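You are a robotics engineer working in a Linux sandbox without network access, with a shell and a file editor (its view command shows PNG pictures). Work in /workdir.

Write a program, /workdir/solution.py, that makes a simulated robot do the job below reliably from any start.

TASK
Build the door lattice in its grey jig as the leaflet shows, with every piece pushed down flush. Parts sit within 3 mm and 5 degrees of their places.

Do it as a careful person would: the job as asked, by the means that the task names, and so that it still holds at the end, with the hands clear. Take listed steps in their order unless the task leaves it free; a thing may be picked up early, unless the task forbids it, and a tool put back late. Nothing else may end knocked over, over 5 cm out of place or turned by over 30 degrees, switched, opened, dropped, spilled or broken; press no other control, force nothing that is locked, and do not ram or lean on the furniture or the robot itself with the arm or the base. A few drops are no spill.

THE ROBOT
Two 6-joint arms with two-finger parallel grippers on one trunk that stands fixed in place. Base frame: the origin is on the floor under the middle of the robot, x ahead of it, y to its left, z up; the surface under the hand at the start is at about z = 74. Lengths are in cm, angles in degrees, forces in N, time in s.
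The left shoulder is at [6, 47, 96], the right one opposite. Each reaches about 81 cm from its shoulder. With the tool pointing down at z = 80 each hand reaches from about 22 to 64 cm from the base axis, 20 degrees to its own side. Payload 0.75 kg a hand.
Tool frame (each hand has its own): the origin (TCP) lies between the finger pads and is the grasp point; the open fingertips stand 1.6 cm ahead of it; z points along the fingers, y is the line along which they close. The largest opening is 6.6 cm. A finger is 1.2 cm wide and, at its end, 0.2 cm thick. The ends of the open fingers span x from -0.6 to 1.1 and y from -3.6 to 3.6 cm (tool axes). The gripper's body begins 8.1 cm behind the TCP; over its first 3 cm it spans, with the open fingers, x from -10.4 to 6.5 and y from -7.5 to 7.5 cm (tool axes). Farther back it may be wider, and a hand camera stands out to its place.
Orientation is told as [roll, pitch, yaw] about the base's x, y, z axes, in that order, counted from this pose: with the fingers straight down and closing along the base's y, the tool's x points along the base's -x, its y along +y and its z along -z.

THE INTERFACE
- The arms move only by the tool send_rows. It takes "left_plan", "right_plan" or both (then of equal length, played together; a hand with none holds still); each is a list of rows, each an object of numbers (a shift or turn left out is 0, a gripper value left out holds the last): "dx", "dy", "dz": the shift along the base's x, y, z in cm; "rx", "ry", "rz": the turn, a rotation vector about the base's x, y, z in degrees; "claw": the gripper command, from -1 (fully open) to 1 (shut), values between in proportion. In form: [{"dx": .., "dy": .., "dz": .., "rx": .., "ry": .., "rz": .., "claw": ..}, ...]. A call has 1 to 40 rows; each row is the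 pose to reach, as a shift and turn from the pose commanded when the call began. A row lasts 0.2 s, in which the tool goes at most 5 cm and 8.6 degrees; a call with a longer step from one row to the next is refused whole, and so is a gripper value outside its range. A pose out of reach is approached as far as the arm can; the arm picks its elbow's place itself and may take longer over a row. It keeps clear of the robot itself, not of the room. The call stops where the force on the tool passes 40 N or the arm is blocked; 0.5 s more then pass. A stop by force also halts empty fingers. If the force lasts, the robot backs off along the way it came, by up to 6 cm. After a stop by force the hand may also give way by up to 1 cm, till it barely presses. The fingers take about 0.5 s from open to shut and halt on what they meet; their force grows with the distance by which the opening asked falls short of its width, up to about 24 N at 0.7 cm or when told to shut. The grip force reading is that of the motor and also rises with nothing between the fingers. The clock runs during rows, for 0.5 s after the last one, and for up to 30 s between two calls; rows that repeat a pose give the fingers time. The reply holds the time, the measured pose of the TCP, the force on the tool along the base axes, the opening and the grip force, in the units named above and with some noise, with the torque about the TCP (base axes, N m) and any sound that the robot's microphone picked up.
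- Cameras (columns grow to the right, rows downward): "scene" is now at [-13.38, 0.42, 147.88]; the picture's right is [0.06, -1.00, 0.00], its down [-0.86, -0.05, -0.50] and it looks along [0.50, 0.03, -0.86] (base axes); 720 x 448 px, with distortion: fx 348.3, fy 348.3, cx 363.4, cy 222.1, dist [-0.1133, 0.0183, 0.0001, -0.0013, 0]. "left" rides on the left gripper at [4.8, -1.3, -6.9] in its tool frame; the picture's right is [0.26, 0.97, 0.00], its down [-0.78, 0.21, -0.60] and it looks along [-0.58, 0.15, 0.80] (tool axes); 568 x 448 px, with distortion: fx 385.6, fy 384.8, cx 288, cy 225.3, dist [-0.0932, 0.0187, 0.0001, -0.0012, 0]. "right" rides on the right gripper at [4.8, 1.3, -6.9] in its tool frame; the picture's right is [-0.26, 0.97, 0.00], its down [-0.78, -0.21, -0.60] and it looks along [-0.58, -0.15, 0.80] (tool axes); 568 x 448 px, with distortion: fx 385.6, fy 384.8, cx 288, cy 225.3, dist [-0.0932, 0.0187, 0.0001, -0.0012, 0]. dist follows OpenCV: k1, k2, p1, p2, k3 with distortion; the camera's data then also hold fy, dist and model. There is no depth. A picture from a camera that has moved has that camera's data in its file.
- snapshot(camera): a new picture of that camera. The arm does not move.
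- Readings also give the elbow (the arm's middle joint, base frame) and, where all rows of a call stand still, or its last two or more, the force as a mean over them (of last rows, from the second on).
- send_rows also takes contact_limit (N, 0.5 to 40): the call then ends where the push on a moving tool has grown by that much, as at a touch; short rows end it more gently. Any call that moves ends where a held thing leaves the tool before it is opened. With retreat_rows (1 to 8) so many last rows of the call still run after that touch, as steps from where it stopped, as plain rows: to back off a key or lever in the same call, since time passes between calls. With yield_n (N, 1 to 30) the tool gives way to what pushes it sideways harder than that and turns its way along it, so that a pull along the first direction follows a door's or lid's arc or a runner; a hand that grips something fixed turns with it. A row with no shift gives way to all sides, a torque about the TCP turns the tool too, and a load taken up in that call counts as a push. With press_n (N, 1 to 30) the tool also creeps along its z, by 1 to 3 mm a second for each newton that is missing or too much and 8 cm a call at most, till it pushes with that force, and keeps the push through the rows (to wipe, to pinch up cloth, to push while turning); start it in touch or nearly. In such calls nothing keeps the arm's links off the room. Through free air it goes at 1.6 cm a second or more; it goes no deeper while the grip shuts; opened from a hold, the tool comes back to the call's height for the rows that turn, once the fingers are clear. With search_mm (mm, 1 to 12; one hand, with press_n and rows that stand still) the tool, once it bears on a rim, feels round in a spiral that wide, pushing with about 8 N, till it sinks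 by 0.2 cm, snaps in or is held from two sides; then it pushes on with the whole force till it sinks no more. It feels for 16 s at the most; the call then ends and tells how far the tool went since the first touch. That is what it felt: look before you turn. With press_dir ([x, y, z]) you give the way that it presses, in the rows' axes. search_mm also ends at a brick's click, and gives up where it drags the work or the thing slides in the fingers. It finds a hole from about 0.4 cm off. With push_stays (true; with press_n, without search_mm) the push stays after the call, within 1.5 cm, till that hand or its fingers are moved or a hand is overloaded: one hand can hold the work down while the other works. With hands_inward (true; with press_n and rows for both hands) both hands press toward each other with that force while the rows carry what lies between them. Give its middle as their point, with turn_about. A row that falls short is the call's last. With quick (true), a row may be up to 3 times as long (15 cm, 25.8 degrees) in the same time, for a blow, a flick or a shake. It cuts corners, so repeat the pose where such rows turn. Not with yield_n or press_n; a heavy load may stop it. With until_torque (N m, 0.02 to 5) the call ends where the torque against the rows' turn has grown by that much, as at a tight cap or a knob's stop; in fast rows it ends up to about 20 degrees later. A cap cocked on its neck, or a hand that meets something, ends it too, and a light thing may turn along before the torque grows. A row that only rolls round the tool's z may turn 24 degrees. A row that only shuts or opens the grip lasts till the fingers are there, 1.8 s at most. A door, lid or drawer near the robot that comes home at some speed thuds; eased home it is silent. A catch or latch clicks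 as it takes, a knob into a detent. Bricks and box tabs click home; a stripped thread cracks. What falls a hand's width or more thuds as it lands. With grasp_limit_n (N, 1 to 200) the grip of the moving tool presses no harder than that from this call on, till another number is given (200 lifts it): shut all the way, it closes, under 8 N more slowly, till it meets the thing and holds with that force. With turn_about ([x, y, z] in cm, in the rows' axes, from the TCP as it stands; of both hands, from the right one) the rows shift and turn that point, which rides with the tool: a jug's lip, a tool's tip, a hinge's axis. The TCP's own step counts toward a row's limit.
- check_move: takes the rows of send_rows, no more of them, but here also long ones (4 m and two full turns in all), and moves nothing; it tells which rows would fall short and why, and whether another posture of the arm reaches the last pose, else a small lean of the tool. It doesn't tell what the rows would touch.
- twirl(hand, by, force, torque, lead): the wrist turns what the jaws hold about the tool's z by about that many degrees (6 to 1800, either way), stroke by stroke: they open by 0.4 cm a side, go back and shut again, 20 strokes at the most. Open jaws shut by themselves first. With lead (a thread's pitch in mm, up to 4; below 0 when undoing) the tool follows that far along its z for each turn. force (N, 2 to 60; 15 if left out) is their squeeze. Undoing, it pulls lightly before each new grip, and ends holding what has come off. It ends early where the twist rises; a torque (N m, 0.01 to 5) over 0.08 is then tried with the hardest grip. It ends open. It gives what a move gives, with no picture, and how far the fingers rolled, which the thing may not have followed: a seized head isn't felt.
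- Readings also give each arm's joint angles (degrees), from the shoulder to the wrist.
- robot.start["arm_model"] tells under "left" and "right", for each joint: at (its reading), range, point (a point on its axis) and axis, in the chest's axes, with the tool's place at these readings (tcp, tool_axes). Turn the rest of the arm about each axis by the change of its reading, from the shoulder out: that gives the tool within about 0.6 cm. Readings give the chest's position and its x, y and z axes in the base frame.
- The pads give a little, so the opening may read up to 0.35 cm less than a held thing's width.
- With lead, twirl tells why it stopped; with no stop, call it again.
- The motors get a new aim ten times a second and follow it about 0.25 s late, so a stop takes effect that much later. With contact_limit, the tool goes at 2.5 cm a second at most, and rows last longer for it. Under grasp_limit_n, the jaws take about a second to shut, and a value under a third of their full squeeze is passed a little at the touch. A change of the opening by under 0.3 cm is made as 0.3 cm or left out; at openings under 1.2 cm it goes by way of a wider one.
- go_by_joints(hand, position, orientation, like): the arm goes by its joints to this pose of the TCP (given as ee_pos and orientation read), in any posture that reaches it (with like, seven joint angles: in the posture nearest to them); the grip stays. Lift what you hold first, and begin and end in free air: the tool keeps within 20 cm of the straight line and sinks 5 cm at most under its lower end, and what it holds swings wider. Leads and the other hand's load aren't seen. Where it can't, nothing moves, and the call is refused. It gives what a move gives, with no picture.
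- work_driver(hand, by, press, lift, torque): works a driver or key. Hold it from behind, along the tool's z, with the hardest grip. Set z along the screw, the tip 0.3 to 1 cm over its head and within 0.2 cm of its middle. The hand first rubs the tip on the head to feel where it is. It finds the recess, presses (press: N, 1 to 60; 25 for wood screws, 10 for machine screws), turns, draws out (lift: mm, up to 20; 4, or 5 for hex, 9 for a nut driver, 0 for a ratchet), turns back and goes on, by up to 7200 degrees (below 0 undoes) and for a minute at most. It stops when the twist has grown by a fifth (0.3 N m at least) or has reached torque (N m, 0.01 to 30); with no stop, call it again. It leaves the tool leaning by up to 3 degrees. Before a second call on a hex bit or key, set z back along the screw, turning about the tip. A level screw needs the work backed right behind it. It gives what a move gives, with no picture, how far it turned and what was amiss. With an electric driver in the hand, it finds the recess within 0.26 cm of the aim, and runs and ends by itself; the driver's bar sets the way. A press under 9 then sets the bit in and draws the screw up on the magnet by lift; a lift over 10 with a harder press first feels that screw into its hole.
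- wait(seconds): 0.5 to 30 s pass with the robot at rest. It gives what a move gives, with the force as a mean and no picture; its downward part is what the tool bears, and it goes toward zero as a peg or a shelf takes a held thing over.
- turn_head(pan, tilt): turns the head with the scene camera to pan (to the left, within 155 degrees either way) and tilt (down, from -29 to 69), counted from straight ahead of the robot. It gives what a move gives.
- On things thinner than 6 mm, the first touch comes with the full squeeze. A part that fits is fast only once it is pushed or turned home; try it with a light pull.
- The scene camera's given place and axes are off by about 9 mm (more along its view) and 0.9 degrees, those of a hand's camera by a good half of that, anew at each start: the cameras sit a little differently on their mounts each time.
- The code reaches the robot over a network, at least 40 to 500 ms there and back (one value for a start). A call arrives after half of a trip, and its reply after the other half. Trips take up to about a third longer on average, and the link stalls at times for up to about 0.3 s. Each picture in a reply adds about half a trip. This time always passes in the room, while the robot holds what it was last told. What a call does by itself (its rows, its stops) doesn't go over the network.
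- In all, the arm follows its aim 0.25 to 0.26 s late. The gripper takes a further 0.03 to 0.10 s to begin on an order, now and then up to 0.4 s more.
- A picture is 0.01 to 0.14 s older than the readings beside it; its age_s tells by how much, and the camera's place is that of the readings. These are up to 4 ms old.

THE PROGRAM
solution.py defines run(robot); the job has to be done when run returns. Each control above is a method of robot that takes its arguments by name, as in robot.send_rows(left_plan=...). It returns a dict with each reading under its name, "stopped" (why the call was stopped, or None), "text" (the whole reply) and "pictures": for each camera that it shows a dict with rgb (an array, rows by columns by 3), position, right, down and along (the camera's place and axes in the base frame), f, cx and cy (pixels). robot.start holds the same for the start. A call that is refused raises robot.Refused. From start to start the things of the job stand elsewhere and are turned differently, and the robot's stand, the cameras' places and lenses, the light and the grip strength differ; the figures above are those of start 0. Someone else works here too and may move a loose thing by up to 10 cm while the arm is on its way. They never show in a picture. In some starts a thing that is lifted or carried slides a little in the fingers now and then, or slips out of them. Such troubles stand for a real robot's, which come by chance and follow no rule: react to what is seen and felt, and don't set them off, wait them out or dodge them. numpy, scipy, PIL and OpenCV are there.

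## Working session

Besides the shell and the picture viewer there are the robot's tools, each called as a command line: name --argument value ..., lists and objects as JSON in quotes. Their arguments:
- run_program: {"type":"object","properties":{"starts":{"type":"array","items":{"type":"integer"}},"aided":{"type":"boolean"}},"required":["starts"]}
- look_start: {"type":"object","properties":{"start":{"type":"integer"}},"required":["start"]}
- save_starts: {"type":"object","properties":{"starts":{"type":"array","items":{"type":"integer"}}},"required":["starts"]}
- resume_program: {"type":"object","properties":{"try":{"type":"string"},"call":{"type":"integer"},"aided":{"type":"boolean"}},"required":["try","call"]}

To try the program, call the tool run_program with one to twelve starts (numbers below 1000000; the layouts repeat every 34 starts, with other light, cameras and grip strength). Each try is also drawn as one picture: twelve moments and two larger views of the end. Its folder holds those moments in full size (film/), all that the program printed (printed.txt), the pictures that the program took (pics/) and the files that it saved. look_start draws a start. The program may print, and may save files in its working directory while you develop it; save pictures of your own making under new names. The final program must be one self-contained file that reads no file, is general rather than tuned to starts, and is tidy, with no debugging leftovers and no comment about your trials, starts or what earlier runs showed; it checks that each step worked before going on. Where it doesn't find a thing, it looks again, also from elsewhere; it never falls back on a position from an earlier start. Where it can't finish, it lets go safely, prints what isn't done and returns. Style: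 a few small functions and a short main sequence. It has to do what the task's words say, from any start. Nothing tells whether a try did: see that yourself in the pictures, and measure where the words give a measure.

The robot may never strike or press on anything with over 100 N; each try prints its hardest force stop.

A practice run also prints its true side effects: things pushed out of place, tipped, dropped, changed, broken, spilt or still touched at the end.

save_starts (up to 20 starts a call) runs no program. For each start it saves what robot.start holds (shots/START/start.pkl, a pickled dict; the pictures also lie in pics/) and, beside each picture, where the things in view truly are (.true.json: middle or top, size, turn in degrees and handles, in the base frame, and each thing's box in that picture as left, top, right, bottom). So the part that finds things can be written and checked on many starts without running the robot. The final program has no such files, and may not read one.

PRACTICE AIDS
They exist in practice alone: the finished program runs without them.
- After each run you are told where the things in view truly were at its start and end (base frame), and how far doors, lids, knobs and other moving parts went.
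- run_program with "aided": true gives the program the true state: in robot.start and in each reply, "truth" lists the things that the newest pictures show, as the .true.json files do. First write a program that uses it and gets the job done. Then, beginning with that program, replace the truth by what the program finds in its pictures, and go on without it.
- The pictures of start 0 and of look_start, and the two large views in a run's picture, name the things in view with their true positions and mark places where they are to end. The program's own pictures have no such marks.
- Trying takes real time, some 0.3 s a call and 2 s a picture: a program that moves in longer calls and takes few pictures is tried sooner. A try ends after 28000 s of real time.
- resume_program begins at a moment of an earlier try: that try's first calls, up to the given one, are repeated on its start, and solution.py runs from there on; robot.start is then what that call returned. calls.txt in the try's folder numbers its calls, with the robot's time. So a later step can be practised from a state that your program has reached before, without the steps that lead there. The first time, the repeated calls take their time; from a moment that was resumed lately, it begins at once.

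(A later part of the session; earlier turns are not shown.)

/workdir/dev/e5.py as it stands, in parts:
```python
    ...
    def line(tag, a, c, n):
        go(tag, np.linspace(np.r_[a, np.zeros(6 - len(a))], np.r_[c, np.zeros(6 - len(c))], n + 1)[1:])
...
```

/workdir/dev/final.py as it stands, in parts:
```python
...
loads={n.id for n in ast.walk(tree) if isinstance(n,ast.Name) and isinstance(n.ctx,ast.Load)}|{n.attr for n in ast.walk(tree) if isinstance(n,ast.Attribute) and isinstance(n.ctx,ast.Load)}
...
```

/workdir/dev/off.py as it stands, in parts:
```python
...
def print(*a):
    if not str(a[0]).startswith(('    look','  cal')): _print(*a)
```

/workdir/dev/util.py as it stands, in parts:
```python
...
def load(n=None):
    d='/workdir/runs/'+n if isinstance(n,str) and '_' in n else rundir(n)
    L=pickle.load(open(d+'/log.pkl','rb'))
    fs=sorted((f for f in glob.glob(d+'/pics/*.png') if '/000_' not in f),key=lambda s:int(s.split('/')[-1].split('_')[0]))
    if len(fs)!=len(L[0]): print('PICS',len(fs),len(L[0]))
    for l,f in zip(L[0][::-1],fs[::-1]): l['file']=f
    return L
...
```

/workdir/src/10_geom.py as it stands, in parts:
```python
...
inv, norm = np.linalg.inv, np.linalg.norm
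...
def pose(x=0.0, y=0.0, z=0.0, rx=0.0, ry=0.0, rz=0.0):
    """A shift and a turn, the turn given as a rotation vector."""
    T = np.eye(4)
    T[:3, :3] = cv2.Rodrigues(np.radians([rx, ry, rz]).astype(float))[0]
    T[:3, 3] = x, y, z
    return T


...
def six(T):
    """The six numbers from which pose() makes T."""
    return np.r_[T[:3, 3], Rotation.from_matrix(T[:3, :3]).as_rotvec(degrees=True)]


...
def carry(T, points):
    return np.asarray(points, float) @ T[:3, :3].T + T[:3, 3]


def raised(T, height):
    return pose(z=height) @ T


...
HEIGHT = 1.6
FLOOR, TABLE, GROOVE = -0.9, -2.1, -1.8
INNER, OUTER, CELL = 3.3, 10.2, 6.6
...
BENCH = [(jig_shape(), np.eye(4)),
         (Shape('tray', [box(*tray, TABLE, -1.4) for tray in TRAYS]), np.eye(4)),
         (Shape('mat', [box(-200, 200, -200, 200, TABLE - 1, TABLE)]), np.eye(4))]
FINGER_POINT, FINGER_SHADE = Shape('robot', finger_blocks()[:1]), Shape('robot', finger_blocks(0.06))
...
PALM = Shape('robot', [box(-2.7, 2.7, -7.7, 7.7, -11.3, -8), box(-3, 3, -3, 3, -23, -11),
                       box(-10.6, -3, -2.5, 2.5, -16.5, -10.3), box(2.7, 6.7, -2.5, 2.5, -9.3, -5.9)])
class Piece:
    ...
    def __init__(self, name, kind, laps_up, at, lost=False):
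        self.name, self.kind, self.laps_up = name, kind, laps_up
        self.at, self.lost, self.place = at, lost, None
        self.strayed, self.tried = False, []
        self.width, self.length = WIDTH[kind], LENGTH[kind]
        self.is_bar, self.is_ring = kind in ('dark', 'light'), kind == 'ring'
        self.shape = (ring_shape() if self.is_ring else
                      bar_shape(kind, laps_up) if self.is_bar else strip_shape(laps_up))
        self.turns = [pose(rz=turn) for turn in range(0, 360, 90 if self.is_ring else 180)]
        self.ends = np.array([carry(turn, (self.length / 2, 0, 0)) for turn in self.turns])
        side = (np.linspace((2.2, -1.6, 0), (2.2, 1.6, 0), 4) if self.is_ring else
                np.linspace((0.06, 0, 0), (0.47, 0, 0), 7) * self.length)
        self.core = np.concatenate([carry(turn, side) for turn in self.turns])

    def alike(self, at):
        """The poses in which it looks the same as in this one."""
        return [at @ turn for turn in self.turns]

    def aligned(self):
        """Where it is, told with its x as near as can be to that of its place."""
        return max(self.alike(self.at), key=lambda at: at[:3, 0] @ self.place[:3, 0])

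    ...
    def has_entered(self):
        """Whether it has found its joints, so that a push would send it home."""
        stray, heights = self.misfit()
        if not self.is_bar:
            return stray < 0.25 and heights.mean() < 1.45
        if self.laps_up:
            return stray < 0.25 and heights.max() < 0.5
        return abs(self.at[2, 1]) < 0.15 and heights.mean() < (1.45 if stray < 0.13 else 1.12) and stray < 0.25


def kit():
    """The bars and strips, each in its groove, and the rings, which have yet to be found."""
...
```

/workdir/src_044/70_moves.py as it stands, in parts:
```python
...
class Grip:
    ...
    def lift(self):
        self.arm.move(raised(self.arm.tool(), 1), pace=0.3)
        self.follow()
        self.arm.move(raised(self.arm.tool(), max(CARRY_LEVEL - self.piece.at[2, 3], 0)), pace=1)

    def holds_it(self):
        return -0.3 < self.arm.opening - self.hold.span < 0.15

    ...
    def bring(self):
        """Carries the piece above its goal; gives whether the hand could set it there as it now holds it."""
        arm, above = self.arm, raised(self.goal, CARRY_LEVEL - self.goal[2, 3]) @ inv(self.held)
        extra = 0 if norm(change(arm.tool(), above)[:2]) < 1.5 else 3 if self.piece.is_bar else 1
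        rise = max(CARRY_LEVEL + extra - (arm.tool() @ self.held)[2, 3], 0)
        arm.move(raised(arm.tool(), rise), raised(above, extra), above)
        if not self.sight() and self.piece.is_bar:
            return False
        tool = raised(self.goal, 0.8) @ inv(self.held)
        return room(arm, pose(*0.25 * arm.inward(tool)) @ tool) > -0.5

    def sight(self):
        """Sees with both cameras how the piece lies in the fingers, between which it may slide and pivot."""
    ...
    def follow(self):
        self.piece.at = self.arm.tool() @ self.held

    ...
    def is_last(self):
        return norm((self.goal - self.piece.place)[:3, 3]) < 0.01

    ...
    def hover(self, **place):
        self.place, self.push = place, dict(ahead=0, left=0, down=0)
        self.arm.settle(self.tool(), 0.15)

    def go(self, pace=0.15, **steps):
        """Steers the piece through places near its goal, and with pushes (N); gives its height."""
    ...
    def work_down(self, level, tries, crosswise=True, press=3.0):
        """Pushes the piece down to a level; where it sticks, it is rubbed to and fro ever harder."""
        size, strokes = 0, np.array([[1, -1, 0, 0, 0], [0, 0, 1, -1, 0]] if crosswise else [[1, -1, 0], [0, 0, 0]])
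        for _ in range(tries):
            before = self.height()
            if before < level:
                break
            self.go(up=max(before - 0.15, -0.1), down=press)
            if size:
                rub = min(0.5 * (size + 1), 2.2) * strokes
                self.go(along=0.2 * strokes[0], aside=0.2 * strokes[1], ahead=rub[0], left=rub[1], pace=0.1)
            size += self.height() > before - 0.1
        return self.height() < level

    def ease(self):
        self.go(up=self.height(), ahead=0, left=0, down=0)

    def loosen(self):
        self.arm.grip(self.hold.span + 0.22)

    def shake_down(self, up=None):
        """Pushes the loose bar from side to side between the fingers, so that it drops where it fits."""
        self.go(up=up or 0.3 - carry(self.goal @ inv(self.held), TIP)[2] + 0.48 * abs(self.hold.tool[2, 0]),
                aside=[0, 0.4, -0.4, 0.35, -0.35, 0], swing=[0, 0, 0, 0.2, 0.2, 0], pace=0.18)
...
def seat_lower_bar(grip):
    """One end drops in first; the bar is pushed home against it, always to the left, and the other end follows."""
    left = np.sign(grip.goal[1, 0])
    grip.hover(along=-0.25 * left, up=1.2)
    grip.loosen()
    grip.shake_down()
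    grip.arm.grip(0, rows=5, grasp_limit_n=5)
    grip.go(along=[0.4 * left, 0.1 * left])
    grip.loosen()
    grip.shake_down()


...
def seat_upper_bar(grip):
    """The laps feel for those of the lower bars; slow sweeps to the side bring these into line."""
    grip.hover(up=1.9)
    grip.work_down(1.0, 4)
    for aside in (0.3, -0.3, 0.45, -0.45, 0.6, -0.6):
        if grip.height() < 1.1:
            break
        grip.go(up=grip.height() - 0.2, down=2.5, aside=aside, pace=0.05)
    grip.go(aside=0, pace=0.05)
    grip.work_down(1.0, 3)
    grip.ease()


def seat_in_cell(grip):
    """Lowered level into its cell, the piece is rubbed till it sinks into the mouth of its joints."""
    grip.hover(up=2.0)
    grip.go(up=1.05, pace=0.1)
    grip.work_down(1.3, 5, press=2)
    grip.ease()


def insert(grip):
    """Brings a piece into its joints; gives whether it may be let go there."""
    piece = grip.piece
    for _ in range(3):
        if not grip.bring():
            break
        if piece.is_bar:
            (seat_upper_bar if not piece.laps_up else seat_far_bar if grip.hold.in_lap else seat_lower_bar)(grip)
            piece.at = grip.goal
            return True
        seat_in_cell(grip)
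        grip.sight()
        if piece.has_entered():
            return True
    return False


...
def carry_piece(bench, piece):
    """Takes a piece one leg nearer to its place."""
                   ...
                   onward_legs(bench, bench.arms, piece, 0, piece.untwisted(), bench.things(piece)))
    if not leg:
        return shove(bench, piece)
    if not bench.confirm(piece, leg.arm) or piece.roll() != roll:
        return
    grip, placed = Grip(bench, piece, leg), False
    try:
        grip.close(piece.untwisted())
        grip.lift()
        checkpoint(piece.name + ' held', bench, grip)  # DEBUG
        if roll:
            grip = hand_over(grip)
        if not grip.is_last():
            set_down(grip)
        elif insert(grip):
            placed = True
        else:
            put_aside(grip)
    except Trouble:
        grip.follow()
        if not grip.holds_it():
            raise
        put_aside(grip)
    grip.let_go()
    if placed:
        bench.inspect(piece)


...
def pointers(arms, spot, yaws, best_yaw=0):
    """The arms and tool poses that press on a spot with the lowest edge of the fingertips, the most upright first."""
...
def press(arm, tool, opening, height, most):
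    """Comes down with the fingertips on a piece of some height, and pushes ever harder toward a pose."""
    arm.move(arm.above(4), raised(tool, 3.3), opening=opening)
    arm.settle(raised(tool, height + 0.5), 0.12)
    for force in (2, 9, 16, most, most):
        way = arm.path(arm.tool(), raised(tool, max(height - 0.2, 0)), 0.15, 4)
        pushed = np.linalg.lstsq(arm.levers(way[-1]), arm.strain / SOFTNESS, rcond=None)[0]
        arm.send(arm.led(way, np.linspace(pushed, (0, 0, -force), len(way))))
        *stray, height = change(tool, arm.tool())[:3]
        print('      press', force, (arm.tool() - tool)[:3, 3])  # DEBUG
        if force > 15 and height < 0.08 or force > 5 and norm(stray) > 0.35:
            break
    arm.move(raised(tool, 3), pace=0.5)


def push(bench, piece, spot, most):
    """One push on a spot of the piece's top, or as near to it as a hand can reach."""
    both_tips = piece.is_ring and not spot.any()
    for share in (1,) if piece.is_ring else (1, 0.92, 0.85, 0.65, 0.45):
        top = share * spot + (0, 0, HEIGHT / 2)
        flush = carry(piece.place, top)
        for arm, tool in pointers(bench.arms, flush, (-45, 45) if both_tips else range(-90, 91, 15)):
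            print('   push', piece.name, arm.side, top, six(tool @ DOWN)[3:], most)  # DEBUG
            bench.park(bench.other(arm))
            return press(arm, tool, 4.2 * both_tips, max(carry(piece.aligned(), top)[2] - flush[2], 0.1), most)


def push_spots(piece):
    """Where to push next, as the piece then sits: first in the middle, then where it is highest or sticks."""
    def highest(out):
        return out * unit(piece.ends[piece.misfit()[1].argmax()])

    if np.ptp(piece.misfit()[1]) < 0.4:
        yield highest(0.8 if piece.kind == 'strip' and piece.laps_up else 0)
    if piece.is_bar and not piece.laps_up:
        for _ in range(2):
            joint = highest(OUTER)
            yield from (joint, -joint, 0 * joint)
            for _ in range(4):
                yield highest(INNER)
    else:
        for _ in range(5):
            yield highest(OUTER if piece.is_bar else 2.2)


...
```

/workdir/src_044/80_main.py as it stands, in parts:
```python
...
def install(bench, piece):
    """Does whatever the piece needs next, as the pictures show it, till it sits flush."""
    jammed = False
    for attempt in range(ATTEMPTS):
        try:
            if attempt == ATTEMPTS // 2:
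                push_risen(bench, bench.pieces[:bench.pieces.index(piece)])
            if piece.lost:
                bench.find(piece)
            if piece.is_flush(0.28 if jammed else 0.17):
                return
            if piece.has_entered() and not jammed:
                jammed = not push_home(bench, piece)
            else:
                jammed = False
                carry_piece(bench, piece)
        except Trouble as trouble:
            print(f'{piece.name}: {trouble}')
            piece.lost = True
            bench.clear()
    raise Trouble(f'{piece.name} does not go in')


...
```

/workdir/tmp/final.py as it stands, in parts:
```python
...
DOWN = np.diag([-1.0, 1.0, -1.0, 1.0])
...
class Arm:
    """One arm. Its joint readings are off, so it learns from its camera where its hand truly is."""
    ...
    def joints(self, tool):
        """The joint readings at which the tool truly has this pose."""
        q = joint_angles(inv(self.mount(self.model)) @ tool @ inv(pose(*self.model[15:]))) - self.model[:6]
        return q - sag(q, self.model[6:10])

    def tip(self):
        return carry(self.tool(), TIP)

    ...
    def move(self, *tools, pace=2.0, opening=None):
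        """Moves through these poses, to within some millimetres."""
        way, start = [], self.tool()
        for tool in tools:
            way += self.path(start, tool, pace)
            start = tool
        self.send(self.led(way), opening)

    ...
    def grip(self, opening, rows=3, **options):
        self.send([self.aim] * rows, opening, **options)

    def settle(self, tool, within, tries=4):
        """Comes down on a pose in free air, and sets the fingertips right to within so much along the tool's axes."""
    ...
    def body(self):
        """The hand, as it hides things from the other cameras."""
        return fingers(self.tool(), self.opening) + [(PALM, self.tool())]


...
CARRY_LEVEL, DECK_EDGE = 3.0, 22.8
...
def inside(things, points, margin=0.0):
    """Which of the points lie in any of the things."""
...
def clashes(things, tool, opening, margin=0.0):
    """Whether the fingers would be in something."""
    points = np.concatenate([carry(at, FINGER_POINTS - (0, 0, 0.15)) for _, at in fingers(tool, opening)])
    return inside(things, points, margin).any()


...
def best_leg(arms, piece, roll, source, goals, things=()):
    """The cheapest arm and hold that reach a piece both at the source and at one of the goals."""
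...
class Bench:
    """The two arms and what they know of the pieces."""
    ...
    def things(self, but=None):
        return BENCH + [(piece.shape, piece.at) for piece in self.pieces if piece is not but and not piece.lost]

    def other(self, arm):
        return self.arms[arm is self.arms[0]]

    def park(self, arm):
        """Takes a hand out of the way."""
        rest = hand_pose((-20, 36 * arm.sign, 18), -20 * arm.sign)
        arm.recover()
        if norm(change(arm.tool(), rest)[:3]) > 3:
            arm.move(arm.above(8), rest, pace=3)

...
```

View /workdir/tmp/s.png

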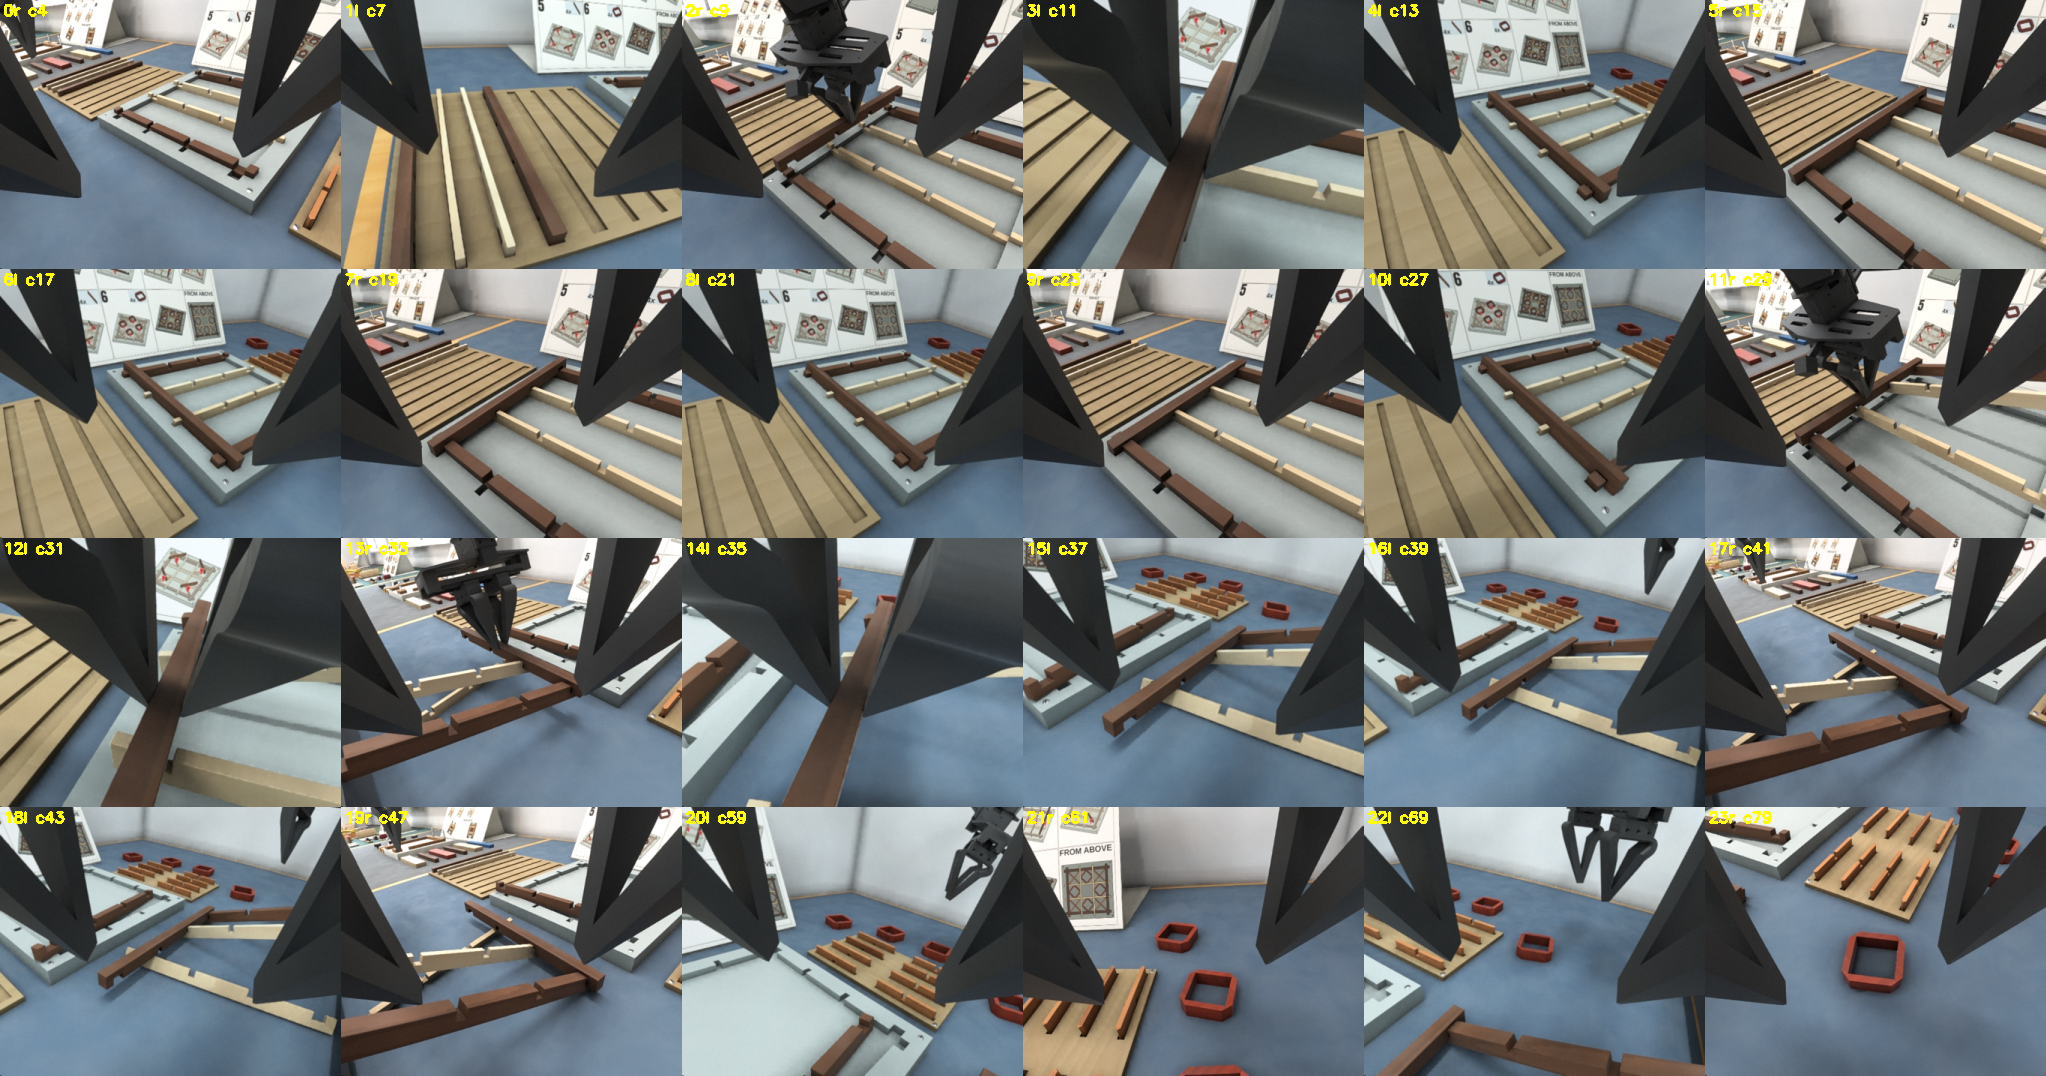

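```bash
cd /workdir && cat dev/e14.py dev/e15.py; grep -n "def \|^class " src/70_moves.py; cat dev/mock.py | head -60
```

```text
def main(robot):
    rng = np.random.default_rng(int(abs(robot.start['left_ee_pos'][0]) * 1000))
    drops = [f'strip {i}' for i in rng.choice(8, 3, replace=False) + 1] + [f'bar {rng.choice([2, 3, 6, 7, 7, 6, 1, 8])}', f'ring {rng.integers(1, 5)}']
    say('drops', drops)
    plain = Grip.bring
    def bring(self):
        if self.piece.name in drops:
            drops.remove(self.piece.name); a = self.arm
            k = rng.uniform(0.1, 1); goal = raised(self.goal, CARRY_LEVEL - self.goal[2, 3]) @ inv(self.held)
            way = a.path(a.tool(), goal, 2); a.send(a.led(way[:int(k * len(way)) + 1]), None)
            print('DROP', self.piece.name, six(a.tool() @ self.held)); a.grip(self.hold.span + .6); a.grip(0); self.check()
        return plain(self)
    Grip.bring = bring
    b = restore(robot)
    if b is None:
        b = Bench(robot); b.survey(); checkpoint('cal', b)
    bad = []
    for piece in b.pieces:
        try:
            install(b, piece)
            checkpoint(piece.name + ' done', b)
        except Trouble as t:
            print('GAVE UP', t); bad.append(str(t)); b.clear()
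            if piece.is_bar or len(bad) > 3: break
    if not bad:
        push_risen(b, b.pieces)
    b.clear()
    say('BAD', bad, 'calls', Spy.n, 'legs', [len(p.tried) for p in b.pieces], 'stops', sum('STOP' in l or 'SAYS' in l for l in DBG))
# strips only: drop each at an awkward place, and get it upright onto the free mat again
def main(robot):
    rng = np.random.default_rng(int(abs(robot.start['left_ee_pos'][0]) * 1000) + 7)
    b = Bench(robot); b.survey(); checkpoint('cal', b)
    plain = Grip.bring; todo = {}; out = []
    def bring(self):
        if self.piece.name in todo:
            x, y, yaw = todo.pop(self.piece.name); a = self.arm
            goal = max([pose(x, y, 3, rz=yaw + k) @ inv(self.held) for k in (0, 180)], key=lambda t: room(a, t))
            a.move(goal); print('DROP', self.piece.name, six(a.tool() @ self.held)); a.grip(self.hold.span + .6); a.grip(0); self.check()
        return plain(self)
    Grip.bring = bring
    Grip.is_last = lambda self: False
    plain_holds = holds
    for k, i in enumerate([9, 8, 11, 10, 12, 15]):
        piece = b.pieces[i]
        piece.place = pose(-3 - 3 * (k % 3), 5 - 10 * (k // 3) , FLOOR + .8, rz=90)
        mode = rng.integers(1, 4)
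        todo[piece.name] = [(rng.uniform(-8, 2), rng.uniform(-15.3, -13.3), rng.normal() * 8), (rng.uniform(-8, 2), rng.uniform(-15.3, -13.3), rng.normal() * 8),
                            (rng.uniform(-8, 2), rng.uniform(-22, -14), rng.normal() * 25), (rng.uniform(-15, -13.3), rng.uniform(-8, 4), 90 + rng.normal() * 8)][mode]
        globals()['holds'] = lambda p, roll: (h for h in plain_holds(p, roll) if h.is_tight == (p.laps_up and p.name in todo))
        for attempt in range(9):
            try:
                if piece.lost: b.find(piece)
                if piece.misfit()[0] < 1 and piece.name not in todo: break
                carry_piece(b, piece)
            except Trouble as t:
                print(f'{piece.name}: {t}'); piece.lost = True; b.clear()
        else: print('GAVE UP'); attempt = 99
        out.append(attempt); checkpoint(piece.name + ' done', b)
        if attempt == 99: break
    b.clear()
    say('attempts', out, 'calls', Spy.n, 'stops', sum('STOP' in l or 'SAYS' in l for l in DBG))
10:class Grip:
13:    def __init__(self, bench, piece, leg):
18:    def backed(self, tool, by):
22:    def thread(self, grasp):
39:    def close(self, source):
55:    def lift(self):
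60:    def holds_it(self):
63:    def check(self):
67:    def bring(self):
78:    def sight(self):
97:    def follow(self):
100:    def tool(self):
104:    def is_last(self):
107:    def height(self):
112:    def force(self):
115:    def hover(self, **place):
119:    def go(self, pace=0.15, **steps):
133:    def work_down(self, level, tries, crosswise=True, press=3.0):
147:    def ease(self):
150:    def loosen(self):
153:    def shake_down(self, up=None):
158:    def let_go(self):
163:def set_down(grip):
170:def seat_lower_bar(grip):
182:def seat_far_bar(grip):
192:def seat_upper_bar(grip):
205:def seat_in_cell(grip):
213:def insert(grip):
230:def put_aside(grip):
239:def hand_over(giver):
259:def carry_piece(bench, piece):
293:def pointers(arms, spot, yaws, best_yaw=0):
306:def shoves(piece):
318:def shove_paths(bench, piece):
329:def shove(bench, piece):
350:def press(arm, tool, opening, height, most):
365:def push(bench, piece, spot, most):
377:def push_spots(piece):
379:    def highest(out):
395:def push_home(bench, piece):
# a crude stand-in for the robot, to shake out errors in the code: mock.py [drop call] [drop mode]
import sys,pickle,time,os
os.chdir('/workdir/tmp'); QUIET=('      ','    look')
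exec(compile(open('/workdir/solution.py').read(),'solution.py','exec'))
def print(*a):
    s=' '.join(map(str,a))
    if not s.startswith(QUIET): say(s[:170])
L=pickle.load(open('/workdir/runs/013_start0/log.pkl','rb')); ST=L[3]; SCENE=[l for l in L[0] if l['cam']=='scene'][0]['pic']; del L
JIG=pose(56.3,-3,76.1); rng=np.random.default_rng(1)
EVENTS=eval(sys.argv[1]) if len(sys.argv)>1 else {}
class Robot:
    class Refused(Exception): pass
    def __init__(s):
        s.start=ST; s.a={k:Arm(s,k) for k in ('left','right')}; s.P=kit(); s.held={}; s.lifts=0; s.timer=None
        for a in s.a.values(): a.jig=JIG; a.cmd=a.read_tool(a.q); a.want=6.6
        for p,(x,y,r) in zip(s.P[16:],((19.5,-30,10),(3.8,-34.8,30),(-6.2,-36.9,50),(-20,-29,70))): p.at=pose(x,y,-1.3,rz=r)
        if STATE:
            for p,d in zip(s.P,pickle.loads(zlib.decompress(base64.b64decode(STATE)))['pieces']):
                if not d.get('lost'): p.at=d['at']
        for p in s.P[:EVENTS.get('skip',0)]: p.at=p.place
    def reply(s,stopped=None):
        r=dict(stopped=stopped,text='')
        for k,a in s.a.items():
            T=a.read_tool(a.q); r[k+'_ee_pos']=T[:3,3].tolist(); r[k+'_orientation']=Rotation.from_matrix((T@DOWN)[:3,:3]).as_euler('xyz',degrees=True).tolist()
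            r[k+'_grip_width']=a.opening; r[k+'_joint angles']=[0]*7
        return r
    def follow(s,a):
        aim=joint_angles(pose(*-a.shoulder)@a.cmd); d,f=droop_and_friction(a.q); before=a.tip(); a.q=np.clip(a.q,aim+d-f,aim+d+f)
        if a.side in s.held: p,H=s.held[a.side]; p.at=a.tool()@H
        elif a.want<0.1 or abs(a.want-4.2)<.01:
            for p in s.P:
                t=carry(inv(p.at)@a.tool(),TIP+[.48*(a.tool()[2,2]>-.99),0,0])
                if t[2]<0.8 and before[2]>p.at[2,3]+0.3 and abs(t[0])<p.length/2 and abs(t[1])<p.width/2+.3 and p.has_entered(): p.at=p.place
    def land(s,p):
        st,h=p.misfit()
        if st<0.35: p.at=raised(p.place,0 if p.is_bar and p.laps_up else 1.1); return
        x,y=p.at[:2,3]; ground=0.7 if max(abs(x),abs(y))<13 else -1.4 if any(a<x<b and c<y<d for a,b,c,d in TRAYS) else TABLE
        yaw=heading(p.at[:2,0]); roll=90*np.round(heading((p.at[2,2],p.at[2,1]))/90)
        p.at=pose(x,y,ground+(p.width if roll%180 else HEIGHT)/2,rz=yaw)@pose(rx=roll)
    def claw(s,a,want):
        a.want=want
        if a.side in s.held:
            if want>a.opening+0.2:
                p=s.held.pop(a.side)[0]; a.opening=want
                if not any(q is p for q,_ in s.held.values()): s.land(p)
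            return
        for p in s.P if want<0.1 and a.opening>0.3 else ():
            pts=np.c_[np.linspace(-a.opening/2,a.opening/2,133)]*[0,1,0]+[.34,0,1.2]; loc=carry(inv(p.at)@a.tool(),pts)
            ins=np.any([(loc@n.T-o<=0).all(1) for n,o in p.shape.planes],0)
            if ins.any():
                y=pts[ins,1]; H=pose(y=-(y.max()+y.min())/2)@inv(a.tool())@p.at; a.opening=np.ptp(y)-0.05; s.held[a.side]=p,H; s.lifts+=1
                s.timer=EVENTS.get(s.lifts) and [12,EVENTS[s.lifts]]; return
        a.opening=want
    def send_rows(s,left_plan=None,right_plan=None,**kw):
        for k,plan in (('left',left_plan),('right',right_plan)):
            a=s.a[k]; c0=a.cmd; last=c0; assert plan is None or 0<len(plan)<=40
            for row in plan or ():
                a.cmd=changed(c0,np.array([row.get(n,0) for n in ROW_KEYS])); d=change(last,a.cmd); last=a.cmd
                assert norm(d[:3])<=5 and norm(d[3:])<=8.6,d
                s.follow(a)
```

```bash
cd /workdir && python3 - <<'E'
def sub(f,*pairs):
    s=open(f).read()
    for a,b in pairs:
        assert s.count(a)==1,(f,a,s.count(a)); s=s.replace(a,b)
    open(f,'w').write(s)
sub('src/10_geom.py',
("""        self.is_bar, self.is_ring = kind in ('dark', 'light'), kind == 'ring'
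""","""        self.is_bar, self.is_ring = kind in ('dark', 'light'), kind == 'ring'
        self.is_lower_bar, self.is_upper_bar = self.is_bar and laps_up, self.is_bar and not laps_up
"""),
("""        if self.laps_up:
            return stray < 0.25 and heights.max() < 0.5
        return abs(self.at[2, 1]) < 0.15 and heights.mean() < (1.45 if stray < 0.13 else 1.12) and stray < 0.25
""","""        if self.is_lower_bar:
            return stray < 0.25 and heights.max() < 0.5
        return stray < 0.2 and heights.mean() < 1.45 and abs(self.at[2, 1]) < 0.15

    def may_bind(self):
        \"\"\"Whether it lies in or on the lattice, which is light and may come up with it.\"\"\"
        return np.abs(self.at[:2, 3]).max() < 12 and self.at[2, 3] < 2 and not self.is_lower_bar
"""))
sub('src/70_moves.py',
("""    def lift(self):
        self.arm.move(raised(self.arm.tool(), 1), pace=0.3)
        self.follow()
        self.arm.move(raised(self.arm.tool(), max(CARRY_LEVEL - self.piece.at[2, 3], 0)), pace=1)
""","""    def lift(self):
        \"\"\"Lifts the piece clear of what it lies on.\"\"\"
        arm, piece, helper = self.arm, self.piece, self.bench.other(self.arm)
        self.follow()
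        if piece.at[2, 3] < CARRY_LEVEL - 1:
            helped = piece.may_bind() and hold_down(helper, arm, piece)
            arm.move(raised(arm.tool(), 1), pace=0.3)
            self.follow()
            arm.move(raised(arm.tool(), max(CARRY_LEVEL - piece.at[2, 3], 0)), pace=1)
            if helped:
                helper.move(helper.above(3), pace=0.5)
                self.bench.park(helper)
"""),
("""        arm, above = self.arm, raised(self.goal, CARRY_LEVEL - self.goal[2, 3]) @ inv(self.held)
""","""        self.lift()
        arm, above = self.arm, raised(self.goal, CARRY_LEVEL - self.goal[2, 3]) @ inv(self.held)
"""),
("""    def height(self):
""","""    def is_astride(self):
        \"\"\"Whether it holds an upper bar on the lower ones, about at its place.\"\"\"
        off = six(inv(self.goal) @ self.arm.tool() @ self.held)
        return self.piece.is_upper_bar and self.is_last() and (np.abs(off) < (0.7, 0.7, 2.2, 20, 10, 3)).all()

    def height(self):
"""),
("""    def work_down(self, level, tries, crosswise=True, press=3.0):
        \"\"\"Pushes the piece down to a level; where it sticks, it is rubbed to and fro ever harder.\"\"\"
        size, strokes = 0, np.array([[1, -1, 0, 0, 0], [0, 0, 1, -1, 0]] if crosswise else [[1, -1, 0], [0, 0, 0]])
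        for _ in range(tries):
""","""    def work_down(self, level, press):
        \"\"\"Pushes the piece down to a level; where it sticks, it is rubbed to and fro ever harder.\"\"\"
        size, strokes = 0, np.array([[1, -1, 0, 0, 0], [0, 0, 1, -1, 0]])
        for _ in range(5):
"""),
("""            size += self.height() > before - 0.1
        return self.height() < level

    def ease(self):
""","""            size += self.height() > before - 0.1
        self.ease()

    def push_in(self):
        \"\"\"Pushes a bar halfway home while the fingers still keep it from rolling.\"\"\"
        for press in (3, 7, 12, 17, 22):
            if self.go(up=self.height() - 0.2, down=press) < 0.85:
                break
        self.ease()

    def ease(self):
"""),
("""    \"\"\"One end drops in first; the bar is pushed home against it, always to the left, and the other end follows.\"\"\"
""","""    \"\"\"The left end drops in first; the bar is pushed home against it, and the other end follows.\"\"\"
"""),
("""    \"\"\"The laps feel for those of the lower bars; slow sweeps to the side bring these into line.\"\"\"
    grip.hover(up=1.9)
    grip.work_down(1.0, 4)
    for aside in (0.3, -0.3, 0.45, -0.45, 0.6, -0.6):
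        if grip.height() < 1.1:
            break
        grip.go(up=grip.height() - 0.2, down=2.5, aside=aside, pace=0.05)
    grip.go(aside=0, pace=0.05)
    grip.work_down(1.0, 3)
    grip.ease()
""","""    \"\"\"The laps feel for those of the lower bars. To try anew the bar is barely lifted, as these may cling to it.\"\"\"
    grip.hover(up=min(grip.height() + 0.3, 1.9))
    grip.work_down(1.35, press=3)
"""),
("""    grip.work_down(1.3, 5, press=2)
    grip.ease()
""","""    grip.work_down(1.3, press=2)
"""),
("""        if not grip.bring():
            break
        if piece.is_bar:
            (seat_upper_bar if not piece.laps_up else seat_far_bar if grip.hold.in_lap else seat_lower_bar)(grip)
            piece.at = grip.goal
            return True
        seat_in_cell(grip)
        grip.sight()
        if piece.has_entered():
            return True
    return False
""","""        if not (grip.is_astride() or grip.bring()):
            break
        if piece.is_lower_bar:
            (seat_far_bar if grip.hold.in_lap else seat_lower_bar)(grip)
            piece.at = grip.goal
            return True
        (seat_upper_bar if piece.is_bar else seat_in_cell)(grip)
        grip.sight()
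        if piece.has_entered():
            if piece.is_bar:
                grip.push_in()
            return True
    return grip.is_astride()
"""),
("""        grip.lift()
        checkpoint""","""        checkpoint"""),
("""        if not grip.holds_it():
            raise
""","""        if not grip.holds_it() or piece.may_bind():
            raise
"""),
("""            break
    arm.move(raised(tool, 3), pace=0.5)
""","""            break


def hold_down(helper, arm, piece):
    \"\"\"Bears on one of the inner bars, as near to the middle as the other hand leaves room; gives whether it does.\"\"\"
    busy = arm.body() + [(PALM, raised(arm.tool(), 3)), (piece.shape, piece.at)]
    points = np.linspace(*np.r_[PALM.edges, FINGER_SHADE.edges].transpose(1, 0, 2), 9).reshape(-1, 3)
    for y, x in product((1.5, 5, 8), (-INNER, INNER)):
        for _, tool in pointers([helper], (x, y * helper.sign, FLOOR + HEIGHT), range(-90, 91, 15)):
            if not any(inside(busy, carry(raised(tool, up), points), 1.8).any() for up in (0, 3.3)):
                print('   hold down', helper.side, x, y, six(tool @ DOWN)[3:])  # DEBUG
                press(helper, tool, 0, 0.1, 16)
                return True
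    print('   hold down: no room')  # DEBUG
    return False


def line_up(bench):
    \"\"\"Nudges the lower bars to the left ends of their pockets, so that their laps stand in line.\"\"\"
    bench.park(bench.arms[0])
    for bar in bench.pieces[:4]:
        for arm, tool in pointers(bench.arms[1:], (bar.place[0, 3], -12.7, 0.3), (0, 15, 30))[:1]:
            if not clashes(bench.things()[len(BENCH):], tool, 0):
                arm.move(arm.above(3), raised(tool, 3), opening=0)
                arm.settle(tool, 0.12)
                arm.move(pose(y=1.1) @ tool, pace=0.15)
                print('   nudged', arm.tip())  # DEBUG
                arm.move(tool, raised(tool, 3), pace=0.3)
"""),
("""            return press(arm, tool, 4.2 * both_tips, max(carry(piece.aligned(), top)[2] - flush[2], 0.1), most)
""","""            press(arm, tool, 4.2 * both_tips, max(carry(piece.aligned(), top)[2] - flush[2], 0.1), most)
            return arm.move(raised(tool, 3), pace=0.5)
"""),
("""    if piece.is_bar and not piece.laps_up:
        for _ in range(2):
            joint = highest(OUTER)
            yield from (joint, -joint, 0 * joint)
            for _ in range(4):
                yield highest(INNER)
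    else:
        for _ in range(5):
            yield highest(OUTER if piece.is_bar else 2.2)
""","""    if piece.is_upper_bar:
        joint = highest(OUTER)
        yield from (joint, -joint, 0 * joint)
    for _ in range(5):
        yield highest(INNER if piece.is_upper_bar else OUTER if piece.is_bar else 2.2)
"""))
sub('src/80_main.py',
("""                jammed = False
                carry_piece(bench, piece)
""","""                jammed = False
                if piece is bench.pieces[4]:
                    line_up(bench)
                carry_piece(bench, piece)
"""))
sub('dev/e14.py',("drops.remove(self.piece.name); a = self.arm","drops.remove(self.piece.name); a = self.arm; self.lift()"))
sub('dev/e15.py',("todo.pop(self.piece.name); a = self.arm","todo.pop(self.piece.name); a = self.arm; self.lift()"))
E
grep -n "up=None\|shake_down(" src/70_moves.py; python3 dev/final.py tmp/f.py
cat > dev/t12.py <<'E'
# is there room for the holding hand?
exec(open('/workdir/dev/util.py').read())
L=load('041_start50'); S=pickle.loads(L[5]['bar 4 done']); b=Bench.__new__(Bench); b.arms=[]; b.pieces=kit()
for d in S['arms']: a=Arm.__new__(Arm); vars(a).update(d); b.arms.append(a)
def press(*a): pass
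for p in b.pieces[4:]:
    p.at=raised(p.place,1.2)
    for k in range(3):
        leg=best_leg(b.arms,p,0,p.at,p.alike(p.place)); p.tried+=[(leg.arm.side,leg.hold.key)]*5
        a=leg.arm; a.q=a.joints(p.at@leg.turn@leg.hold.tool); a.opening=leg.hold.span; t=time.time()
        print(p.name,a.side,leg.hold.key,end=' '); hold_down(b.other(a),a,p)
print(time.time()-t)
for bar in b.pieces[:4]:
    for arm, tool in pointers(b.arms[1:], (bar.place[0, 3], -12.7, 0.3), (0, 15, 30))[:1]: print(clashes([(q.shape,q.place) for q in b.pieces[:5]],tool,0))
E
python3 dev/t12.py
```

```text
174:    def shake_down(self, up=None):
196:    grip.shake_down()
200:    grip.shake_down()
1633 lines; over 120: []
long functions [('cast', 24), ('carry_piece', 28), ('install', 23), ('__init__', 25)]
bar 5 left (0, 1.5, 0.0, 180, 20)    hold down right -3.3 1.5 [ 31.3  -31.3   85.99]
bar 5 left (0, 5.2, 0.0, 180, 10)    hold down right -3.3 1.5 [ 31.3  -31.3   85.99]
bar 5 left (0, 0, 0, 180, 20)    hold down right -3.3 1.5 [ 31.3  -31.3   85.99]
bar 6 right (0, 8.0, 0.0, 180, 20)    hold down left 3.3 8 [-26.11 -34.03 -71.75]
bar 6 left (0, 8.0, 0.0, 180, 20)    hold down right 3.3 1.5 [ 26.11 -34.03  71.75]
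bar 6 right (0, 6.7, 0.0, 180, 25)    hold down left 3.3 8 [-26.11 -34.03 -71.75]
bar 7 right (0, 1.5, 0.0, 180, 20)    hold down left 3.3 5 [-28.71 -37.42 -71.06]
bar 7 right (0, 5.2, 0.0, 180, 10)    hold down left 3.3 5 [-28.71 -37.42 -71.06]
bar 7 right (0, 0, 0, 0, 20)    hold down left -3.3 8 [-31.3  -31.3  -85.99]
bar 8 right (0, 0, 0, 0, 10)    hold down left -3.3 1.5 [-26.11 -34.03 -71.75]
bar 8 right (0, 0, 0, 180, 10)    hold down left -3.3 1.5 [-26.11 -34.03 -71.75]
bar 8 right (0, 1.5, 0.0, 180, 10)    hold down left -3.3 1.5 [-26.11 -34.03 -71.75]
strip 1 right (0, 2.7, 0.0, 180, 44)    hold down: no room
strip 1 right (0, 2.7, 0.0, 180, 44)    hold down: no room
strip 1 right (0, 2.7, 0.0, 180, 41)    hold down: no room
strip 2 right (0, 2.2, -0.4, -90, 25)    hold down left -3.3 1.5 [-28.71 -37.42 -71.06]
strip 2 right (0, 2.2, -0.4, -90, 30)    hold down left -3.3 1.5 [-26.11 -34.03 -71.75]
strip 2 right (0, 2.2, 0.4, 90, 30)    hold down left -3.3 1.5 [-11.78 -28.43 -43.95]
strip 3 left (0, 1.0, 0.0, 180, 10)    hold down right 3.3 1.5 [ 26.11 -34.03  71.75]
strip 3 left (0, 1.4, 0.0, 180, 10)    hold down right 3.3 1.5 [ 26.11 -34.03  71.75]
strip 3 left (0, 2.0, 0.0, 180, 10)    hold down right 3.3 1.5 [ 26.11 -34.03  71.75]
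strip 4 right (0, 1.0, 0.0, 180, 0)    hold down left -3.3 5 [-28.71 -37.42 -71.06]
strip 4 right (0, 1.0, 0.0, 0, 10)    hold down left -3.3 5 [-28.71 -37.42 -71.06]
strip 4 right (0, 1.0, 0.0, 180, 10)    hold down left -3.3 5 [-26.11 -34.03 -71.75]
strip 5 left (0, 2.7, 0.0, 180, 30)    hold down right -3.3 1.5 [  5.24 -19.54  29.69]
strip 5 left (0, 2.0, 0.0, 180, 34)    hold down right -3.3 1.5 [  5.24 -19.54  29.69]
strip 5 left (0, 1.4, 0.0, 180, 34)    hold down right -3.3 1.5 [  3.27 -24.86  14.76]
strip 6 right (0, 1.4, 0.0, 180, 25)    hold down left -3.3 1.5 [ -9.16 -34.19 -29.05]
strip 6 right (0, 0.0, 0.0, 180, 30)    hold down left -3.3 1.5 [ -9.16 -34.19 -29.05]
strip 6 right (0, 0.0, 0.0, 0, 30)    hold down left -3.3 1.5 [ -9.16 -34.19 -29.05]
strip 7 right (0, 0.0, 0.0, 0, 25)    hold down: no room
strip 7 right (0, 0.0, 0.0, 180, 25)    hold down: no room
strip 7 right (0, 1.4, 0.0, 180, 20)    hold down: no room
strip 8 right (0, 0.0, 0.0, 0, 0)    hold down left 3.3 1.5 [-22.99 -39.83 -56.91]
strip 8 right (0, 0.0, 0.0, 180, 0)    hold down left 3.3 1.5 [-22.99 -39.83 -56.91]
strip 8 right (0, 0.0, 0.0, 0, 10)    hold down left -3.3 5 [-34.4  -34.4  -85.15]
ring 1 right (0, 0, 0, -90, 38)    hold down left -3.3 5 [-26.11 -34.03 -71.75]
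ring 1 right (0, 0, 0, 90, 38)    hold down left -3.3 5 [-26.11 -34.03 -71.75]
ring 1 right (0, 0, 0, 90, 41)    hold down left -3.3 5 [-26.11 -34.03 -71.75]
ring 2 left (0, 0, 0, 90, 25)    hold down right -3.3 1.5 [ 27.41 -27.41  86.94]
ring 2 left (0, 0, 0, -90, 25)    hold down right -3.3 1.5 [ 27.41 -27.41  86.94]
ring 2 left (0, 0, 0, 90, 30)    hold down right -3.3 1.5 [ 27.41 -27.41  86.94]
ring 3 right (0, 0, 0, 90, 10)    hold down left -3.3 5 [ -9.81 -23.69 -44.27]
ring 3 right (0, 0, 0, -90, 10)    hold down left -3.3 5 [ -9.81 -23.69 -44.27]
ring 3 right (0, 0, 0, 90, 20)    hold down left -3.3 1.5 [-26.11 -34.03 -71.75]
ring 4 right (0, 0, 0, 90, 10)    hold down: no room
ring 4 right (0, 0, 0, -90, 10)    hold down: no room
ring 4 right (0, 0, 0, 90, 20)    hold down left 3.3 5 [-28.71 -37.42 -71.06]
0.28263163566589355
False
False
False
False
```

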